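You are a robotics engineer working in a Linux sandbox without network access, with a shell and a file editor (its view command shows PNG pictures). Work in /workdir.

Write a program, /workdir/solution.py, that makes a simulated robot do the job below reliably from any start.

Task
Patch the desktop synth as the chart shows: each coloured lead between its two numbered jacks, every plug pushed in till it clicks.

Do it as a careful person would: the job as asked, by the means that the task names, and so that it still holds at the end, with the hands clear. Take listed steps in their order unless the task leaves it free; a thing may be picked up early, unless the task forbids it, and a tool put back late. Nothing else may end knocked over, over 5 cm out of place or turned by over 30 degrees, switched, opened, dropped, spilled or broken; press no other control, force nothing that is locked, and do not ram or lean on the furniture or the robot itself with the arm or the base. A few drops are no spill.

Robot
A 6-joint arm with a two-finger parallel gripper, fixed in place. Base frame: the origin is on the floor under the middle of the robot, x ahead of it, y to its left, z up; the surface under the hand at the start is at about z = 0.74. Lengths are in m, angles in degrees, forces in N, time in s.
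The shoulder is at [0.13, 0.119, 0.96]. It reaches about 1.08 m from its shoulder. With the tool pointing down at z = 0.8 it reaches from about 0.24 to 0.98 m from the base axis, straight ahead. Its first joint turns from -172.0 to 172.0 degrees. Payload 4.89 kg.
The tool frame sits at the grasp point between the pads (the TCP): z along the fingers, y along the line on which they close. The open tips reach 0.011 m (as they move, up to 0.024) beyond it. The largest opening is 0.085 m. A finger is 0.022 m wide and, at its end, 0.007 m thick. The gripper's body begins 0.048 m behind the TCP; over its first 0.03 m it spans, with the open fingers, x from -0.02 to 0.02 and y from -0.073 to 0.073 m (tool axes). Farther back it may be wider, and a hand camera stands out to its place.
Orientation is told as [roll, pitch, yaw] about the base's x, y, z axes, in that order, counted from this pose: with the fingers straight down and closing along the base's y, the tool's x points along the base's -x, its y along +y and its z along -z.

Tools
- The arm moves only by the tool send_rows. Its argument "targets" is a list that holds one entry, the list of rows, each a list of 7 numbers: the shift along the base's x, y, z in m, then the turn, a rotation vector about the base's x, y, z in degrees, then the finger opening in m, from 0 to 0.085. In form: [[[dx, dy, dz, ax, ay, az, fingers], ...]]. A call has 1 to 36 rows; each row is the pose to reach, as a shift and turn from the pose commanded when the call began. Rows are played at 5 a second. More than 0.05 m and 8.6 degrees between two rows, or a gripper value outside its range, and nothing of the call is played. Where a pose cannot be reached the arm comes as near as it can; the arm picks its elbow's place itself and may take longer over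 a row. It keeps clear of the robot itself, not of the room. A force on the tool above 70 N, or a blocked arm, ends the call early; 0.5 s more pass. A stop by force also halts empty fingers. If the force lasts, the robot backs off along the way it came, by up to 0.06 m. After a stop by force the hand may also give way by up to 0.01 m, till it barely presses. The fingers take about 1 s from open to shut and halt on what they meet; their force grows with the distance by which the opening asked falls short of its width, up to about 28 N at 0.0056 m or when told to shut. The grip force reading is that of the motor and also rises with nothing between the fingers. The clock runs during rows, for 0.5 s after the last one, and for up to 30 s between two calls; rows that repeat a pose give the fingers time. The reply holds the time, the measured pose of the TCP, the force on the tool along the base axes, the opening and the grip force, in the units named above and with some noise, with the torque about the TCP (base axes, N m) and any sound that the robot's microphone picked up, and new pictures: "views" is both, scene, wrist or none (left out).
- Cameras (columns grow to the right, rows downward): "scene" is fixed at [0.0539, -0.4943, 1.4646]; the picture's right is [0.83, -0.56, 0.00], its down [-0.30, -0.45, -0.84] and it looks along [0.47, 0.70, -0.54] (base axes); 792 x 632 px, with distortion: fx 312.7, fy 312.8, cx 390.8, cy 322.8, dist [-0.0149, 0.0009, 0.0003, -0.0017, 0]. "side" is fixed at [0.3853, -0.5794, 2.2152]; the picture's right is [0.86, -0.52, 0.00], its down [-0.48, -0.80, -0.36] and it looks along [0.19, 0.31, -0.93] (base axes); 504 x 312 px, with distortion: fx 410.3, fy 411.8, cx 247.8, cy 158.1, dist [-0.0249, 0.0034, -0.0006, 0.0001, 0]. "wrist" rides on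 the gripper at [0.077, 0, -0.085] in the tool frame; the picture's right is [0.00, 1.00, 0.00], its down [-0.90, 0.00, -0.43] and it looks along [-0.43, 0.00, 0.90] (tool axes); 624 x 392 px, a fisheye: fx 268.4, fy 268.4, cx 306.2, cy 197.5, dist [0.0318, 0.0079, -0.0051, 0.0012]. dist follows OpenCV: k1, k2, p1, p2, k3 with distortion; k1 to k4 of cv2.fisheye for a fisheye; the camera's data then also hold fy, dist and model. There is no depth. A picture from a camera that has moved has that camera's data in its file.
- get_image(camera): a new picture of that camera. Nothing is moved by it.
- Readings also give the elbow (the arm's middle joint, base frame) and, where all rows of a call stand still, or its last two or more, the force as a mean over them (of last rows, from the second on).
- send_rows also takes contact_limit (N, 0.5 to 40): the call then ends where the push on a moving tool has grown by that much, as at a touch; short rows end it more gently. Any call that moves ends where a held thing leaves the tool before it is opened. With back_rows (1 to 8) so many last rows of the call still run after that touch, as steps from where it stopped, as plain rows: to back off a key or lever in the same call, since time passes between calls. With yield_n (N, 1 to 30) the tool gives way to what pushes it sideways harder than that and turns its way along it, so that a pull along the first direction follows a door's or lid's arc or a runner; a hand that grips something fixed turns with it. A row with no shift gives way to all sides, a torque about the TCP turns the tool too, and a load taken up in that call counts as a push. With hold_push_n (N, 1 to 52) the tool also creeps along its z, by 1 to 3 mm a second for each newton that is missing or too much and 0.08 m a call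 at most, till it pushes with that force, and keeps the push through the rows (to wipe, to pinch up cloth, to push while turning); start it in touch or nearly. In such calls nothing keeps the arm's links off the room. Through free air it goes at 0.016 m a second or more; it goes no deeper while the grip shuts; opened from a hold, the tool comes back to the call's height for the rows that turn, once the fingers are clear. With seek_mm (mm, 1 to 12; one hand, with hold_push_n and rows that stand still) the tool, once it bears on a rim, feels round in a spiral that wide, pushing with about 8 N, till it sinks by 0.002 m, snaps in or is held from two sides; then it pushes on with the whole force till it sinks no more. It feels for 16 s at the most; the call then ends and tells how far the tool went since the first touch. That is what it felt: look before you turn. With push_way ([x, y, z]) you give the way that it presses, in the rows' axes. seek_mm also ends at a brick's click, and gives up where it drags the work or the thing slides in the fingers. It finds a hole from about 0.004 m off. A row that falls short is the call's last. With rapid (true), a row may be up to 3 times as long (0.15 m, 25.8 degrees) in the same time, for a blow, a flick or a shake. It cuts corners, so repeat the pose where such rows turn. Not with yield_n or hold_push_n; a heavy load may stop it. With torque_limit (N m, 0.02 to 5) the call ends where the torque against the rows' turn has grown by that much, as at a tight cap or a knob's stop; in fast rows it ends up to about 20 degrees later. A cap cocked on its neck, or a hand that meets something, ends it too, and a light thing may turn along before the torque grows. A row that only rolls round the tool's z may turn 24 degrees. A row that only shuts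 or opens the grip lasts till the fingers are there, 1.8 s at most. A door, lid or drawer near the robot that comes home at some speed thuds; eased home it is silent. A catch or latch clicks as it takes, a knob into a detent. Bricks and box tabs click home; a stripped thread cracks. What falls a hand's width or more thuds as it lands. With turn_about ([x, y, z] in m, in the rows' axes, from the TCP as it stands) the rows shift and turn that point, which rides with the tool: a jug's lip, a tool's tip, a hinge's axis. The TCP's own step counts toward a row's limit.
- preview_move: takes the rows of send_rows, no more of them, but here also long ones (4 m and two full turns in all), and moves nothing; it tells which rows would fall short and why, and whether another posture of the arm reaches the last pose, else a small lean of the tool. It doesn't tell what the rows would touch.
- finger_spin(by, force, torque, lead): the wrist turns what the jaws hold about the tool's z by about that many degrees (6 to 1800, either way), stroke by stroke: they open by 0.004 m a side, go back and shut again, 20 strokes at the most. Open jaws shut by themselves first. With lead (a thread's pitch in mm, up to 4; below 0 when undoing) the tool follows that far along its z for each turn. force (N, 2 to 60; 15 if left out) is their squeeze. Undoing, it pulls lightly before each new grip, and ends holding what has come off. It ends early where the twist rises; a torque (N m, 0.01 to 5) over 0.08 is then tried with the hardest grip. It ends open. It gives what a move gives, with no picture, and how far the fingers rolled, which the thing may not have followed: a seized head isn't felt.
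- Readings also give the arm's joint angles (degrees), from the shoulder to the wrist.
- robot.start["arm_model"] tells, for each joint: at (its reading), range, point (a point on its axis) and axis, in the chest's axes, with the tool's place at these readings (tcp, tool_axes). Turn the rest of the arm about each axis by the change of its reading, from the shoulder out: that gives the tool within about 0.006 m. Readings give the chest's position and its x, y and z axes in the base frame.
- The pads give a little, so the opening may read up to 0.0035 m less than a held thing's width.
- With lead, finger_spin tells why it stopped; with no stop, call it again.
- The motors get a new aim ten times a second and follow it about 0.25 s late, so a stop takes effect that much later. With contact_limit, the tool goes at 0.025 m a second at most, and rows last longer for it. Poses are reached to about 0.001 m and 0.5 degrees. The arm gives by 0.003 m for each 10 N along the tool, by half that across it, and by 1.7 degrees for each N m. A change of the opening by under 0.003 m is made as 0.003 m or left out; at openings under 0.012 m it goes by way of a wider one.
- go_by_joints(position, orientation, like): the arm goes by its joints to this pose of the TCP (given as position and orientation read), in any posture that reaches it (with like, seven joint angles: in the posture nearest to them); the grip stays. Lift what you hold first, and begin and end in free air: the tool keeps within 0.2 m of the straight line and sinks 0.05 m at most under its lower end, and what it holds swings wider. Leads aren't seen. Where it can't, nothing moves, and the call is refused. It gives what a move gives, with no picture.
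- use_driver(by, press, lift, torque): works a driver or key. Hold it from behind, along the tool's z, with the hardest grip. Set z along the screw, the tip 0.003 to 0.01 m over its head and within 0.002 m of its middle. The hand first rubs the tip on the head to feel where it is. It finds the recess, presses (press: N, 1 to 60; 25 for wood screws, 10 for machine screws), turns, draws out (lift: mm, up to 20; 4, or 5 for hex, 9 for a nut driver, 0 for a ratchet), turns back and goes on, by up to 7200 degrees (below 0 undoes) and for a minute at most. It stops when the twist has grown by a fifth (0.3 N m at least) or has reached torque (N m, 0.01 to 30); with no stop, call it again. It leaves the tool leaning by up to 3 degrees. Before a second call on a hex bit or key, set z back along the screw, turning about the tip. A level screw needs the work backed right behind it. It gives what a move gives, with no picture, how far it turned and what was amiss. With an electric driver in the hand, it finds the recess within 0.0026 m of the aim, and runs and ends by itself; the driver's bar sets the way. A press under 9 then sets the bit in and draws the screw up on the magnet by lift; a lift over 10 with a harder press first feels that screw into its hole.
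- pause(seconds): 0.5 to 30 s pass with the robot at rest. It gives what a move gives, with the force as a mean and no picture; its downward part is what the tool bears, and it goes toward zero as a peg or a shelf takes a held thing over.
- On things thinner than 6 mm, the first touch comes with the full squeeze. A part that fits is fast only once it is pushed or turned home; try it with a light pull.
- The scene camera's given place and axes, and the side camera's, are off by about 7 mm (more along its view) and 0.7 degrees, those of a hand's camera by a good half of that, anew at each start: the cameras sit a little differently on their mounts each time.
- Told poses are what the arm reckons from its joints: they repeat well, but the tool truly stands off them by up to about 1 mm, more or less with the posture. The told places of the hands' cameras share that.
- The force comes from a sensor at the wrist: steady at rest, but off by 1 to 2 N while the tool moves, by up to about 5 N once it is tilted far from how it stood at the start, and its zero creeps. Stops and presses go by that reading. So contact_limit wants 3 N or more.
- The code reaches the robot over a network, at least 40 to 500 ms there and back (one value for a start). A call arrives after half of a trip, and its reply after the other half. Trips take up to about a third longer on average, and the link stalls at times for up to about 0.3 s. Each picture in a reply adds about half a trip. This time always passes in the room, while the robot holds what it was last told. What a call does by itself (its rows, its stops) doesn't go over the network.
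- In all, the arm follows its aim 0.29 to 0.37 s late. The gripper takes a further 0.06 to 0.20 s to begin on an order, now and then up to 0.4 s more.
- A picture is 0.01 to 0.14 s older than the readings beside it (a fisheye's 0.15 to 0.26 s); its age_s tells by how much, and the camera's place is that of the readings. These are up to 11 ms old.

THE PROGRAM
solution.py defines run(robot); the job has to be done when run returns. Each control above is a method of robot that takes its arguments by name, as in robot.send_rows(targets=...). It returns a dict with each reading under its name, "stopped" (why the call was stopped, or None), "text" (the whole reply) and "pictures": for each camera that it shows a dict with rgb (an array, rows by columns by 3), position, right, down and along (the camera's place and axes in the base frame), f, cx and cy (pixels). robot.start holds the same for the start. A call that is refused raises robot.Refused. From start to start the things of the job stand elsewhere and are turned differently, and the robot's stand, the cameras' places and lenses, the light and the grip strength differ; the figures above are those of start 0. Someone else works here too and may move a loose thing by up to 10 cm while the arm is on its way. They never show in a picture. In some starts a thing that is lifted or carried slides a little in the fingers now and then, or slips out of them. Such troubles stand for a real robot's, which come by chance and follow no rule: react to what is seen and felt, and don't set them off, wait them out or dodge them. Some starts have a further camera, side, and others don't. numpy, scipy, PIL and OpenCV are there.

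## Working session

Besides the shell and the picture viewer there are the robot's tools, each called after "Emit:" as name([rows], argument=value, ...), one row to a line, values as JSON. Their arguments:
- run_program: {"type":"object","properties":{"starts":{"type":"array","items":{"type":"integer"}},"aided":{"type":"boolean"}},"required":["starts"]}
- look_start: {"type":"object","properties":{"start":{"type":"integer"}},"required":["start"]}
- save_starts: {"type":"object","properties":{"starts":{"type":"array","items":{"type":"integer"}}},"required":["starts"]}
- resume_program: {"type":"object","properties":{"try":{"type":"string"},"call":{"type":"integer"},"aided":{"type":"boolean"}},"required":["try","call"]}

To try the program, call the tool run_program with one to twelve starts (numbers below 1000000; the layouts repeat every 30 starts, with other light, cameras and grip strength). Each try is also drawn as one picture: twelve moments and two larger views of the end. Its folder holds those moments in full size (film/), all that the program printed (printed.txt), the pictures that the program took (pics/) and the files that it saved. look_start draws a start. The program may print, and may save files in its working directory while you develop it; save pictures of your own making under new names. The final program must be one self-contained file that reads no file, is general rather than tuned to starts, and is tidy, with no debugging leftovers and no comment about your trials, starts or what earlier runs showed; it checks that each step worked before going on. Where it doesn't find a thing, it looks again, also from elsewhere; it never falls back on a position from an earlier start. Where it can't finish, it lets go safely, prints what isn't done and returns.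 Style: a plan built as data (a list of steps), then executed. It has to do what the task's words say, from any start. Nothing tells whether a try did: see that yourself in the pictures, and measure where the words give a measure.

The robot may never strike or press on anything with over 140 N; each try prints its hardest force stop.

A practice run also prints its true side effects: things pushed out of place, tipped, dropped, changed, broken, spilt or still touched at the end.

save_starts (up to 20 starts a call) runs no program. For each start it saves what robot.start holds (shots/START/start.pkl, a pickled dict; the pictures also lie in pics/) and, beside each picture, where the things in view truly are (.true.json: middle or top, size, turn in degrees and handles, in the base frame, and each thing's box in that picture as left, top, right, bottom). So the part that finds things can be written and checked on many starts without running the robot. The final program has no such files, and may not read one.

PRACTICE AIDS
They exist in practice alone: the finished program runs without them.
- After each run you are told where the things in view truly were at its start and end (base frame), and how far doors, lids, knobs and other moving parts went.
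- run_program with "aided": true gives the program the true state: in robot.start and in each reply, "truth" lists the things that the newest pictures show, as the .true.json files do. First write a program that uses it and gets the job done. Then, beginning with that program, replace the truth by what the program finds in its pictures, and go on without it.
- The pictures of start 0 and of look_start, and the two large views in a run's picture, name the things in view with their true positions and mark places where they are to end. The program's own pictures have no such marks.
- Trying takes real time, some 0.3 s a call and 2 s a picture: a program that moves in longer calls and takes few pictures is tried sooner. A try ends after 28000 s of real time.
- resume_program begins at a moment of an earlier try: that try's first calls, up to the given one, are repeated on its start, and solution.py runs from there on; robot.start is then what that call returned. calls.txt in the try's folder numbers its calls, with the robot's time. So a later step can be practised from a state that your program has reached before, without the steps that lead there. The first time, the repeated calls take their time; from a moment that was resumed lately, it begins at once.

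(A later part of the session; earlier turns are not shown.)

```bash
cd /workdir && cat runs/020_start72/log.txt | sed -E 's/\[ */[/g; s/  */ /g; s/ T \[[^]]*\]//; s/_run\.(insert\.)?//; s/STOP in row ([0-9]+): the force on the tool changed by as much/STOP/; s/ t=[0-9.]*//; s/ w 0.01[0-9]*//; s/blue off//' | grep -v '^[0-9]* _run.insert ' | cut -c1-150
```

```text
===== tilt 10
1 _run [-76.8 -0.3 39.9] -0.2 10.1 0.1 F [0.1 0.1 0.7]  [-1.2 -0.7 1.5] yaw 1 rise 4 PIC
===== insert blue 7
2 insert [-76.8 -0.2 40. ] -0.2 10.1 0.1 F [0.3 1. 1.1]  [-1.2 -0.8 1.4] yaw 1 rise 4 
3 insert [-61.5 -0.1 0. ] -0.1 10.1 0.1 F [-0.8 0.3 0.8]  [-0.5 -0.8 1.4] yaw 1 rise 4 
4 <genexpr>.probe cont [-51.3 -0.2 -0.2] -0.1 10.0 0.1 F [-1.8 0.4 0.9] STOP  [-0.6 -0.8 1.6] yaw 1 rise 4 
5 <genexpr>.probe [-56.7 0.3 -1.1] 0.4 9.8 -0.3 F [0.3 0.4 0.9]  [-0.3 -0.2 1.8] yaw 1 rise 3 
6 <genexpr>.probe cont [-49.5 -0.2 -2.5] 0.3 9.4 -0.2 F [-0. 0.6 0.6] STOP  [-0.5 -0.8 1.2] yaw 1 rise 3 
7 <genexpr>.probe [-57. 0.3 -3.8] -0.2 10.5 0.2 F [-0.4 0.9 1. ]  [-1. -0.3 2.1] yaw 1 rise 4 
8 <genexpr>.probe cont [-40.1 -0.5 -0.7] -0.3 10.2 -0.1 F [-5.6 -0. 0.4]  [-0.9 -0. 2.7] yaw 1 rise -1 
 hole [0. -0.7 -0.6] above 0.1
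9 pin_is_held cont [-40. -0.2 -0.8] -0.5 10.3 -0.2 F [-2.1 -2.6 -0.5]  [-1. -0.1 2.8] yaw -0 rise -1 
10 pin_is_held cont [-40.1 -0.9 -0.9] 0.3 10.4 0.2 F [-2.7 6.2 1.6]  [-0.9 0.3 1.9] yaw -0 rise -1 
11 pin_is_held [-40.1 -0.5 -0.8] -0.1 10.4 0.0 F [-1.7 2.5 1. ]  [-0.9 -0.1 1.8] yaw 0 rise -1 
RESULT resistance 9.198029650333549 depth 0.011891838301505753
12 fake_push cont [-40.2 -0.1 -0.9] -0.1 10.4 0.0 F [-1.5 2.6 0.9]  [-0.8 0. 1.9] yaw 0 rise -1 PIC
13 fake_push [-66.4 0. -1. ] -0.3 10.4 0.0 F [0.3 0.9 0.5]  [-0.6 -0.2 2. ] yaw 0 rise -1 
===== tilt 12
14 _run [-77.2 -0.1 40.6] -0.2 12.3 0.0 F [-0.9 1.2 0.9]  [-0.9 -0.1 1.8] yaw 0 rise 1 PIC
===== insert blue 7
15 insert [-77.2 -0.1 40.5] -0.3 12.3 0.0 F [-0.2 0.8 0.6]  [-0.9 -0.1 1.9] yaw 0 rise 1 
16 insert [-61.1 -0.3 -0.6] 0.2 12.2 0.0 F [-0.6 -0.1 0.9]  [-0.9 -0.1 2. ] yaw 1 rise 1 
17 <genexpr>.probe cont [-49.6 -0.3 -0.8] 0.0 11.7 0.0 F [-0.7 0.6 -0.3] STOP  [-0.5 0.2 2.5] yaw 0 rise 0 
18 <genexpr>.probe [-57.1 -0.4 -0.7] -0.0 12.2 -0.3 F [0.3 0.3 0.7]  [-0.9 0.3 2.1] yaw 0 rise 1 
19 <genexpr>.probe cont [-41. 0.4 -0.1] -0.1 11.7 0.1 F [0.1 0.5 0.5] STOP  [-1. -0.1 2.4] yaw -1 rise -2 
 hole [0. 0.3 -0.4] above 0.1
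20 pin_is_held cont [-41.5 0.6 -0.1] -0.5 11.8 -0.1 F [1.1 -3.5 0.7]  [-0.5 1. 2.4] yaw -1 rise -2 
21 pin_is_held cont [-41.4 -0.1 0. ] 0.3 11.8 0.4 F [-2.2 5.2 2.3]  [-0.6 0.4 2.3] yaw -1 rise -2 
22 pin_is_held [-41.5 0.1 0. ] 0.1 11.7 0.2 F [-1.4 1.5 1.8]  [-0.5 0.2 2.3] yaw -1 rise -2 
RESULT resistance 8.886609812729112 depth 0.01053717101301311
23 fake_push cont [-41.5 -0.1 0. ] 0.1 11.7 0.2 F [-1.1 1.7 1.5]  [-0.5 0.2 2.3] yaw -1 rise -2 PIC
24 fake_push [-67.5 -0.4 -0.2] -0.1 11.7 0.1 F [-0.5 0.5 0.3]  [-0.5 0.3 2.5] yaw -1 rise -2 
===== tilt 16
25 _run [-77.7 0.5 40.2] -0.1 15.8 0.0 F [-0.8 0.9 0.7]  [-0.3 -0.2 2.9] yaw 1 rise 2 PIC
===== insert blue 7
26 insert [-77.6 0.5 40.2] -0.1 15.8 0.0 F [-0.7 0.1 0. ]  [-0.4 -0.2 1.9] yaw 1 rise 2 
27 insert [-60.7 -0.2 0.1] -0.1 16.2 -0.3 F [-0.9 -0. 1. ]  [-0.3 -0.5 2.9] yaw 1 rise 2 
28 <genexpr>.probe cont [-51. 0. -0.5] -0.0 15.8 -0.1 F [-1.1 0.2 0.4] STOP  [-1. -0.7 2.6] yaw 1 rise 2 
29 <genexpr>.probe [-56.6 0.5 -1.6] 0.0 16.1 0.3 F [-0.6 0.5 0.6]  [-0.4 -0.2 2.7] yaw 1 rise 2 
30 <genexpr>.probe cont [-49.5 -0.4 -2.4] 0.0 16.2 0.0 F [-1.6 1. 0.8] STOP  [-0.5 -0.2 2.4] yaw 1 rise 2 
31 <genexpr>.probe [-56.7 -0.2 -3.6] 0.0 16.1 0.0 F [-0.6 0.2 1.2]  [-0.3 -0.5 2.7] yaw 1 rise 2 
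32 <genexpr>.probe cont [-40.7 0.1 -0.5] 0.0 15.6 0.0 F [-1.7 0.2 1.1] STOP  [-0.3 -0.1 2.8] yaw -1 rise -2 
 hole [-0. 0.1 -0.8] above 0.1
33 pin_is_held cont [-40.8 0.4 -0.5] -0.2 15.9 0.0 F [-1.1 -3.3 0.3]  [-1.2 -0.3 2.6] yaw -1 rise -1 
34 pin_is_held cont [-41.2 -0.4 -0.9] 0.6 16.0 0.4 F [-1.6 3.5 1.6]  [-0.8 0.1 3. ] yaw -0 rise -1 
35 pin_is_held [-41.2 -0. -0.8] 0.2 15.9 0.2 F [-3.4 -0.7 1.2]  [-0.8 0.1 2.9] yaw -1 rise -1 
RESULT resistance 7.3946160930211216 depth 0.01076009547976578
36 fake_push cont [-41.2 -0.1 -0.8] 0.1 15.9 0.2 F [-3.4 -0.8 1.1]  [-0.8 0.1 2.9] yaw -1 rise -1 PIC
37 fake_push [-66.7 -0.2 -0.8] 0.0 16.0 0.1 F [0.1 0.4 1.3]  [-0.3 0.1 3.2] yaw -1 rise -2 
===== tilt 22
38 _run [-77.5 0.5 40. ] 0.1 22.2 -0.1 F [-1.2 0.9 0.8]  [-0.5 -0.6 2.1] yaw 2 rise 5 PIC
===== insert blue 7
39 insert [-77.5 0.5 39.9] 0.1 22.2 -0.1 F [-1.3 0.4 0.5]  [-0.5 -0.6 2.2] yaw 2 rise 5 
40 insert [-60.9 0.1 0.4] 0.1 22.2 -0.1 F [-0.6 -0.3 1. ]  [-1.1 -1.2 2.7] yaw 2 rise 5 
41 <genexpr>.probe cont [-50.8 -0. 0. ] 0.0 21.8 0.3 F [-1.1 0.4 0.8] STOP  [-1.2 -1. 2.3] yaw 2 rise 4 
42 <genexpr>.probe [-57. -0.4 -2.1] 0.1 22.2 -0.1 F [-0.4 -0.4 0.5]  [-1. -0.7 2.2] yaw 2 rise 5 
43 <genexpr>.probe cont [-50.8 0.1 -2.5] 0.1 22.2 -0.1 F [-1.7 0.2 0.5] STOP  [-1.2 -1.1 2.6] yaw 2 rise 5 
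44 <genexpr>.probe [-56.6 -0.5 -4.3] -0.4 21.6 -0.2 F [-0.4 0.5 0.4]  [-1.4 -0.3 2.7] yaw 2 rise 4 
45 <genexpr>.probe cont [-48.9 0.3 -4.3] -0.2 21.8 0.1 F [-2.3 -0.2 0.3] STOP  [-1.1 -1. 2.6] yaw 1 rise 4 
46 <genexpr>.probe [-56.2 -0.4 2. ] 0.2 22.2 -0.2 F [-0.4 0.1 0. ]  [-0.8 -0.7 2.1] yaw 2 rise 5 
47 <genexpr>.probe cont [-50.6 0.2 1.8] 0.3 21.8 -0.1 F [-1.4 -0.3 0.7] STOP  [-1.4 -1.2 2.5] yaw 2 rise 4 
48 <genexpr>.probe [-56.3 -0.1 -4.6] -0.3 22.2 0.3 F [-0.8 0.2 0.9]  [-0.7 -0.7 2.7] yaw 1 rise 5 
49 <genexpr>.probe cont [-47.5 -0.1 -3.9] -0.1 22.0 -0.1 F [-0.6 0.7 1.1] STOP  [-1.5 -0.7 3. ] yaw 1 rise 2 
50 <genexpr>.probe [-57.4 -0.5 -8.3] -0.2 22.0 -0.1 F [-0.3 0.2 0.8]  [-0.6 -0.2 2.4] yaw 1 rise 2 
51 <genexpr>.probe cont [-51. 0.2 -8.6] 0.1 21.9 0.0 F [-4.1 -0.5 0.3] STOP a  [-1. 0.1 2.7] yaw 1 rise 2 
52 <genexpr>.probe [-55.2 -0.2 3.9] 0.2 22.0 0.0 F [-0.8 0.6 -0.4]  [-0.8 -0.5 2.2] yaw 1 rise 2 
53 <genexpr>.probe cont [-50.6 0.2 4.1] 0.1 21.7 0.2 F [-7.1 0.1 -0.4] STOP a  [-1.4 -1. 2.9] yaw 1 rise 2 
54 <genexpr>.probe [-55.5 -0.1 -8.9] -0.4 22.5 -0.2 F [-0.8 0.4 1.2]  [-1.5 -0.7 2.9] yaw 2 rise 2 
55 <genexpr>.probe cont [-51. -1. -9.] 0.0 22.5 -0.2 F [-2. -0. 1.1] STOP a  [-1. -0.8 3. ] yaw 1 rise 2 
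56 seek.probe [-56.4 -0.1 -0.4] 0.1 21.9 -0.2 F [-0.6 0.5 0.9]  [-1.6 -0.7 2.5] yaw 1 rise 2 
57 seek.probe cont [-50.7 0.3 -0.7] -0.2 21.7 0.2 F [-1.2 0.3 0.7] STOP  [-1.3 -0.7 2.7] yaw 0 rise 2 
58 seek [-52.1 0. 0.7] -0.2 22.1 -0.1 F [-1.1 0.1 0.8]  [-0.9 -0.4 2.4] yaw 0 rise 2 
59 seek hold,seek,push [-32.1 0.3 -1.9] -0.5 19.8 -0.1 F [-6.3 -0.1 1.1] STOP in row 6: it sank and bears again, or is held from t  [-0.9 -0.3 2.6] ya
 hole [-0. -0. -3.2] above 0.1
60 pin_is_held cont [-32.2 0.3 -3. ] -0.2 21.8 -0.1 F [-0.7 -3.1 -0.1]  [-0.8 -0.6 3.3] yaw 0 rise 1 
61 pin_is_held cont [-32. -0.4 -3.1] 0.3 21.9 0.5 F [-1.8 6.2 3.2]  [-1.1 -0.3 2.5] yaw 1 rise 1 
62 pin_is_held [-32. -0.3 -3.1] 0.2 21.9 0.1 F [-0.9 2. 2. ]  [-1.1 -0. 2.5] yaw 0 rise 1 
RESULT resistance 9.796883100374034 depth 0.020041465101203366
63 fake_push cont [-32. -0.3 -3.1] 0.2 21.9 0.1 F [-0.8 1.5 1.5]  [-1.1 -0. 3.5] yaw 0 rise 1 PIC
64 fake_push [-66.5 -0.1 -3.1] 0.1 22.0 0.1 F [-0.9 0.7 0.8]  [-1.5 -0.3 2.5] yaw 0 rise 1 
===== tilt 30
65 _run [-76.8 -0.4 40.3] -0.0 29.9 0.1 F [-0.9 0.3 0.5]  [-0.9 -1.4 2.5] yaw 4 rise 9 PIC
===== insert blue 7
66 insert [-76.9 -0.5 40.2] -0.0 29.9 0.1 F [-0.4 0.5 0.4]  [-0.8 -1.3 2.6] yaw 4 rise 9 
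67 insert [-61.5 0.3 -0.4] 0.0 30.1 -0.2 F [-0.9 -0.1 1.2]  [-1.2 -1. 3.1] yaw 4 rise 9 
68 <genexpr>.probe cont [-49.8 -0.5 0.2] 0.0 30.1 -0.2 F [-2.1 -0.7 0. ] STOP  [-0.9 -1.2 2.5] yaw 4 rise 9 
69 <genexpr>.probe [-56.9 0.1 -1.8] 0.0 29.8 0.2 F [-0.4 0.6 0.5]  [-0.9 -1.5 2.6] yaw 3 rise 9 
70 <genexpr>.probe cont [-50.1 0.4 -1.9] -0.1 29.5 0.2 F [-2.7 -0.5 1.4] STOP  [-1.7 -0.8 2.6] yaw 3 rise 9 
71 <genexpr>.probe [-56. -0.4 -4.1] -0.2 30.2 0.2 F [-0.8 -0.2 0.8]  [-1.8 -1.3 2.8] yaw 4 rise 9 
72 <genexpr>.probe cont [-49.8 -0.6 -4. ] 0.4 30.6 -0.1 F [-4. 0.3 1.3] STOP  [-0.8 -1.1 2.4] yaw 4 rise 10 
73 <genexpr>.probe [-55.8 0.6 1.2] -0.2 29.8 -0.2 F [-1. -0.4 0.7]  [-1. -1. 2.6] yaw 3 rise 9 
74 <genexpr>.probe cont [-49.8 0.2 1.5] -0.2 29.8 -0.2 F [-2.4 1. -0.2] STOP  [-2. -1.6 2.3] yaw 3 rise 9 
75 <genexpr>.probe [-55.7 -0.1 -4.9] -0.1 30.2 0.3 F [-0.9 -0.4 1.2]  [-1.1 -1.3 2.6] yaw 3 rise 9 
76 <genexpr>.probe cont [-49.8 -0.4 -5.3] 0.3 30.1 0.2 F [-7. 0.3 2.3] STOP  [-2. -1.3 3. ] yaw 4 rise 9 
77 <genexpr>.probe [-55.8 0.7 -8.3] -0.2 29.8 -0.2 F [-0.6 -0.5 1.5]  [-1. -1.1 3.1] yaw 3 rise 9 
78 <genexpr>.probe cont [-47.9 0.4 -8. ] -0.2 29.5 -0.3 F [-0.9 -0.1 1. ] STOP  [-2. -1.4 3.4] yaw 2 rise 7 
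79 <genexpr>.probe [-56.5 -0.8 3.7] 0.3 30.5 0.2 F [-1.7 0.4 0.5]  [-1.3 -0.9 3.4] yaw 4 rise 8 
80 <genexpr>.probe cont [-50.2 0. 4.2] -0.2 30.5 0.2 F [-2.1 -0.5 0. ] STOP  [-1.6 -1.4 2.6] yaw 3 rise 9 
81 <genexpr>.probe [-55.3 -0.6 -9. ] 0.4 29.5 -0.1 F [-0.8 0. 0.9]  [-1.5 -0.8 3.1] yaw 3 rise 8 
82 <genexpr>.probe cont [-47.7 0.2 -6.4] 0.1 29.7 0.1 F [-1.8 -0.4 -0.7] STOP  [-1.2 -1.3 3.1] yaw 2 rise 6 
83 seek.probe [-56.1 0. 0.2] 0.1 30.2 -0.3 F [-0.6 -0.3 0.5]  [-1.8 -1.1 2.5] yaw 2 rise 6 
84 seek.probe cont [-50.2 -0.4 -0.2] -0.1 30.0 0.0 F [-1.5 -1. 0.9] STOP  [-1.7 -0.6 2.9] yaw 2 rise 6 
85 seek [-51.5 -0.3 -0. ] -0.1 30.0 0.0 F [-1. -0.3 1.2]  [-1.4 -0.7 2.7] yaw 2 rise 6 
86 seek hold,seek,push [-47.1 3.7 -0.7] 0.0 29.4 -0.5 F [-8.9 -0.5 0. ]  [-1.8 -2.3 1.6] yaw 7 rise 18 
 hole [-0. 3.8 -1.3] above 0.1
87 insert [-64.2 3. 1.8] 0.2 30.2 -0.6 F [0.2 -0.6 1.2]  [-1.7 -2.6 1.7] yaw 7 rise 19 
!! SETBACK the blue plug does not find jack 7
===== tilt 26
88 _run [-69.3 3.6 41.9] 0.1 26.3 -0.6 F [-1.2 0.9 0.4]  [-2. -2. 1.9] yaw 6 rise 15 PIC
===== insert blue 7
89 insert [-73.4 1.2 40.7] 0.1 25.9 -0.3 F [-0.2 -0. 0.5]  [-1.9 -1.6 1.1] yaw 6 rise 15 
90 insert [-57.5 1.1 0.8] 0.1 25.9 -0.3 F [-1.3 -0.3 1.4]  [-1.8 -1.4 2. ] yaw 6 rise 15 
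91 <genexpr>.probe cont [-48. 0.8 0.4] 0.1 25.8 -0.3 F [-2.5 -0.4 0.3] STOP  [-2.3 -2.1 1.4] yaw 6 rise 15 
92 <genexpr>.probe [-56.7 0.3 -1.6] 0.2 26.3 0.1 F [-0.3 0.3 1. ]  [-1.6 -1.6 1.4] yaw 6 rise 15 
93 <genexpr>.probe cont [-48. 0.5 -0.4] -0.3 26.1 0.1 F [-1.6 0.1 1.1] STOP  [-2.2 -2.8 1.1] yaw 7 rise 15 
94 <genexpr>.probe [-56.4 -1. -3. ] 0.2 26.1 0.1 F [-0.8 0.1 0.7]  [-1.8 -2.3 1.7] yaw 6 rise 15 
95 <genexpr>.probe cont [-48. 0.3 -1.2] 0.1 25.4 0.2 F [-1.6 0.2 0.2] STOP  [-2.3 -2.6 1.3] yaw 6 rise 14 
96 <genexpr>.probe [-56.9 -0.6 3.3] 0.2 26.6 -0.1 F [-0.7 -0.2 0.4]  [-2.3 -1.7 1.1] yaw 6 rise 16 
97 <genexpr>.probe cont [-48.1 0.4 2.3] 0.1 26.6 -0.1 F [-2.2 -0.5 1.6] STOP  [-2.1 -2.7 1.1] yaw 6 rise 16 
98 <genexpr>.probe [-56.5 -0.2 -5.8] -0.4 25.9 -0.2 F [-0.8 -0.1 1.2]  [-1.8 -2.1 1.6] yaw 7 rise 15 
99 <genexpr>.probe cont [-48.3 -0. -3.2] 0.1 25.6 0.2 F [-1.9 0.1 0.5] STOP  [-2. -2.3 1. ] yaw 6 rise 15 
100 <genexpr>.probe [-55.7 -0.9 -8.8] 0.1 26.0 -0.2 F [-0.7 -0.2 1. ]  [-1.5 -1.5 1.6] yaw 6 rise 15 
101 <genexpr>.probe cont [-48.2 0.3 -6.6] -0.3 26.0 0.1 F [-4.2 1. 1.8] STOP  [-2.1 -2.6 1.4] yaw 7 rise 15 
102 <genexpr>.probe [-55.8 0.2 4.4] 0.1 26.1 0.0 F [-0.8 0.3 0.1]  [-2.4 -2.5 1.3] yaw 6 rise 15 
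103 <genexpr>.probe cont [-48. -0.5 3.5] 0.1 26.0 0.0 F [-1.9 -0.2 0.8] STOP  [-2.3 -1.8 1.3] yaw 6 rise 15 
104 <genexpr>.probe [-56.7 -0.2 -9.8] 0.1 26.1 0.0 F [-0.7 -0.1 1.4]  [-2.5 -2.1 1.5] yaw 6 rise 15 
105 <genexpr>.probe cont [-48. 0.5 -5. ] 0.1 25.5 0.0 F [-1.7 0.6 0.6] STOP  [-2.3 -1.8 1.8] yaw 6 rise 15 
106 seek.probe [-55.5 -0.2 -0.5] -0.4 26.6 -0.3 F [-0.9 -0.2 0.6]  [-1.7 -2.1 1.9] yaw 7 rise 16 
107 seek.probe cont [-47.8 -0.5 0.3] 0.1 26.2 0.1 F [-2.8 -0.4 -0.3] STOP  [-2.5 -1.8 1.5] yaw 6 rise 15 
108 seek [-49.2 -0.3 -0.1] 0.1 26.2 0.1 F [-1. 0.2 0.5]  [-2. -2. 1.6] yaw 6 rise 16 
109 seek hold,seek,push [-41.6 2.4 1.5] -0.1 25.5 0.1 F [-8.6 0. 0. ]  [-2.4 -2.9 1.5] yaw 11 rise 31 
 hole [-0. 2.3 1. ] above 0.1
110 pin_is_held cont [-40.2 3.2 1.6] -0.2 25.1 0.1 F [-0.9 -0.5 0.7] STOP a  [-3.4 -3.6 0.8] yaw 11 rise 33 
111 pin_is_held cont [-41.7 0. 1.7] -0.4 26.1 -0.2 F [-1.1 0.3 0.7]  [-3.2 -3.5 0.2] yaw 12 rise 31 
112 pin_is_held [-42.4 2.4 1.5] -0.4 26.1 -0.2 F [-1. 0.7 1.2]  [-3.6 -2.9 0.4] yaw 12 rise 31 
113 insert [-66.7 2.3 1.5] -0.4 26.1 -0.2 F [-0.8 -0.3 0.3]  [-3.3 -2.9 0.4] yaw 12 rise 31 
!! SETBACK the blue plug does not find jack 7
===== tilt 24
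114 _run [-77.3 -0.1 40.4] -0.3 24.3 0.1 F [-1. 0.3 0.8]  [-4. -3.6 1.1] yaw 12 rise 29 PIC
===== insert blue 7
115 insert [-77.3 -0.1 40.3] -0.3 24.3 0.1 F [-0.1 -0.4 0.8]  [-4. -3.6 1.2] yaw 12 rise 29 
116 insert [-61.1 0.3 0.2] -0.3 23.9 -0.3 F [-1.5 -0.1 0.7]  [-4.2 -3.9 0.3] yaw 12 rise 29 
117 <genexpr>.probe cont [-41.3 -0.4 0.1] 0.2 24.2 0.2 F [-5.9 -0.4 0.5]  [-4. -3.1 0.4] yaw 11 rise 29 
 hole [-0. -0.2 0.1] above 0.1
118 pin_is_held cont [-41.6 1.3 -0.1] 0.2 24.2 0.2 F [-1.6 0.2 0.9]  [-3.7 -2.8 0.6] yaw 11 rise 29 
119 pin_is_held cont [-41.3 -2.4 -0.3] 0.2 24.2 0.2 F [-1. 0.6 0.9]  [-4. -3.1 0.8] yaw 11 rise 29 
120 pin_is_held [-41.5 -1.1 -0.2] 0.2 24.2 0.2 F [-0.7 -0.1 0.2]  [-3.8 -3.4 0.7] yaw 11 rise 29 
121 insert [-66.8 -0.4 -0.3] 0.2 24.2 0.1 F [-0.6 0.1 0.7]  [-3.5 -3.2 0.8] yaw 11 rise 29 
!! SETBACK the blue plug does not find jack 7
===== tilt 24
122 _run [-77.3 0.5 40.2] -0.0 24.1 0.1 F [-1.3 0.9 0.9]  [-4.1 -3.2 0.3] yaw 11 rise 29 PIC
===== insert blue 7
123 insert [-77.2 -0.8 40. ] 0.1 24.1 0.1 F [-1.1 0.4 0.7]  [-3.2 -3.9 0.5] yaw 11 rise 29 
124 insert [-60.8 -0.1 -0. ] -0.0 24.1 0.1 F [-0.9 0.2 1. ]  [-3.6 -3.5 0.5] yaw 11 rise 29 
125 <genexpr>.probe cont [-41.3 -0.3 -0.3] 0.1 24.0 0.1 F [-8.8 0.7 1.2]  [-4. -3.2 0.8] yaw 11 rise 29 
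 hole [0. -0.3 -0.4] above 0.1
126 pin_is_held cont [-41.8 1.1 -0. ] -0.0 24.1 0.1 F [-1.6 -0.7 1.5]  [-3.6 -3.6 0.5] yaw 11 rise 29 
127 pin_is_held cont [-41.8 -2.6 0.1] -0.0 24.1 0.1 F [-0.4 0.2 0.7]  [-3.5 -2.9 0.4] yaw 11 rise 29 
128 pin_is_held [-41.5 -0.3 -0.1] -0.0 24.1 0.1 F [-1.9 -0.3 0.8]  [-3.9 -3.2 0.6] yaw 11 rise 29 
129 insert [-67. -0.3 -0.1] -0.0 24.1 0.1 F [-0.2 0.6 0.8]  [-3.4 -3.3 0.6] yaw 11 rise 29 
!! SETBACK the blue plug does not find jack 7
===== tilt 21
130 _run [-77.4 -0. 40. ] -0.0 21.1 -0.1 F [-1. 0.7 0.4]  [-3.4 -3.4 0.4] yaw 10 rise 26 PIC
===== insert blue 7
131 insert [-77.3 -0. 40. ] -0.0 21.1 -0.1 F [-0.4 0.3 0.1]  [-3.5 -3.4 0.4] yaw 10 rise 26 
132 insert [-61.3 -0.1 0.3] -0.0 21.1 -0.1 F [-1. 0.2 0.9]  [-3.5 -3.3 1.1] yaw 10 rise 26 
133 <genexpr>.probe cont [-42.5 0.1 -0.3] -0.0 21.1 -0.1 F [-2.9 1.2 0.9] STOP  [-3.3 -3.4 0.7] yaw 10 rise 26 
 hole [-0. 0.1 -0.4] above 0.1
134 pin_is_held cont [-43. 1.4 -0.3] -0.0 20.7 0.2 F [-2. 0.4 1.2]  [-3.9 -2.7 0.7] yaw 10 rise 26 
135 pin_is_held cont [-42.7 -2.7 -0.1] -0.0 20.7 0.2 F [-2.3 1.5 0.4]  [-4.1 -2.6 0.5] yaw 10 rise 26 
136 pin_is_held [-42.9 -1. 0.4] -0.2 20.7 0.2 F [-3.2 -1.1 0.3]  [-3.9 -3.3 1. ] yaw 10 rise 26 
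137 insert [-66.6 -0.3 0.2] -0.0 20.7 0.2 F [-0.9 0.4 1.6]  [-3.2 -3.1 1.2] yaw 10 rise 26 
!! SETBACK the blue plug does not find jack 7
===== tilt 31
138 _run [-77.1 -0.9 40. ] -0.1 30.7 0.3 F [-1.3 0.5 0.2]  [-3.9 -3.1 0.5] yaw 13 rise 36 PIC
===== insert blue 7
139 insert [-76.6 0. 40. ] 0.4 31.1 -0.1 F [-1.3 -0.9 0.2]  [-3.4 -4.2 0.6] yaw 14 rise 36 
140 insert [-61.3 0.6 0.7] 0.4 31.1 -0.1 F [-1.2 -0.1 0.8]  [-3.7 -3.7 -0.1] yaw 14 rise 36 
141 <genexpr>.probe cont [-39.2 -0.1 -0.1] -0.1 31.0 -0.1 F [-1.3 -0.2 0.8]  [-3.8 -3.7 0.7] yaw 13 rise 36 
 hole [-0. -0.2 -0.2] above 0.1
142 pin_is_held cont [-39.5 1.3 -0. ] -0.1 31.0 -0.1 F [-1.2 0.2 1. ]  [-3.5 -4.1 0.6] yaw 13 rise 36 
143 pin_is_held cont [-38.3 -2.9 -0. ] -0.1 31.0 -0.1 F [-1.3 0. 0.8]  [-3.7 -3.9 0.6] yaw 13 rise 36 
144 pin_is_held [-39. -0.3 -0.3] -0.1 31.0 -0.1 F [-0.7 -0.5 0.4]  [-4. -3.5 -0.1] yaw 13 rise 36 
145 insert [-67.1 -0.5 -0.3] -0.1 31.0 0.0 F [-0.7 -0. 0.9]  [-3.9 -3.4 -0.1] yaw 13 rise 36 
!! SETBACK the blue plug does not find jack 7
END 0 t 695.9 cpu 2
```

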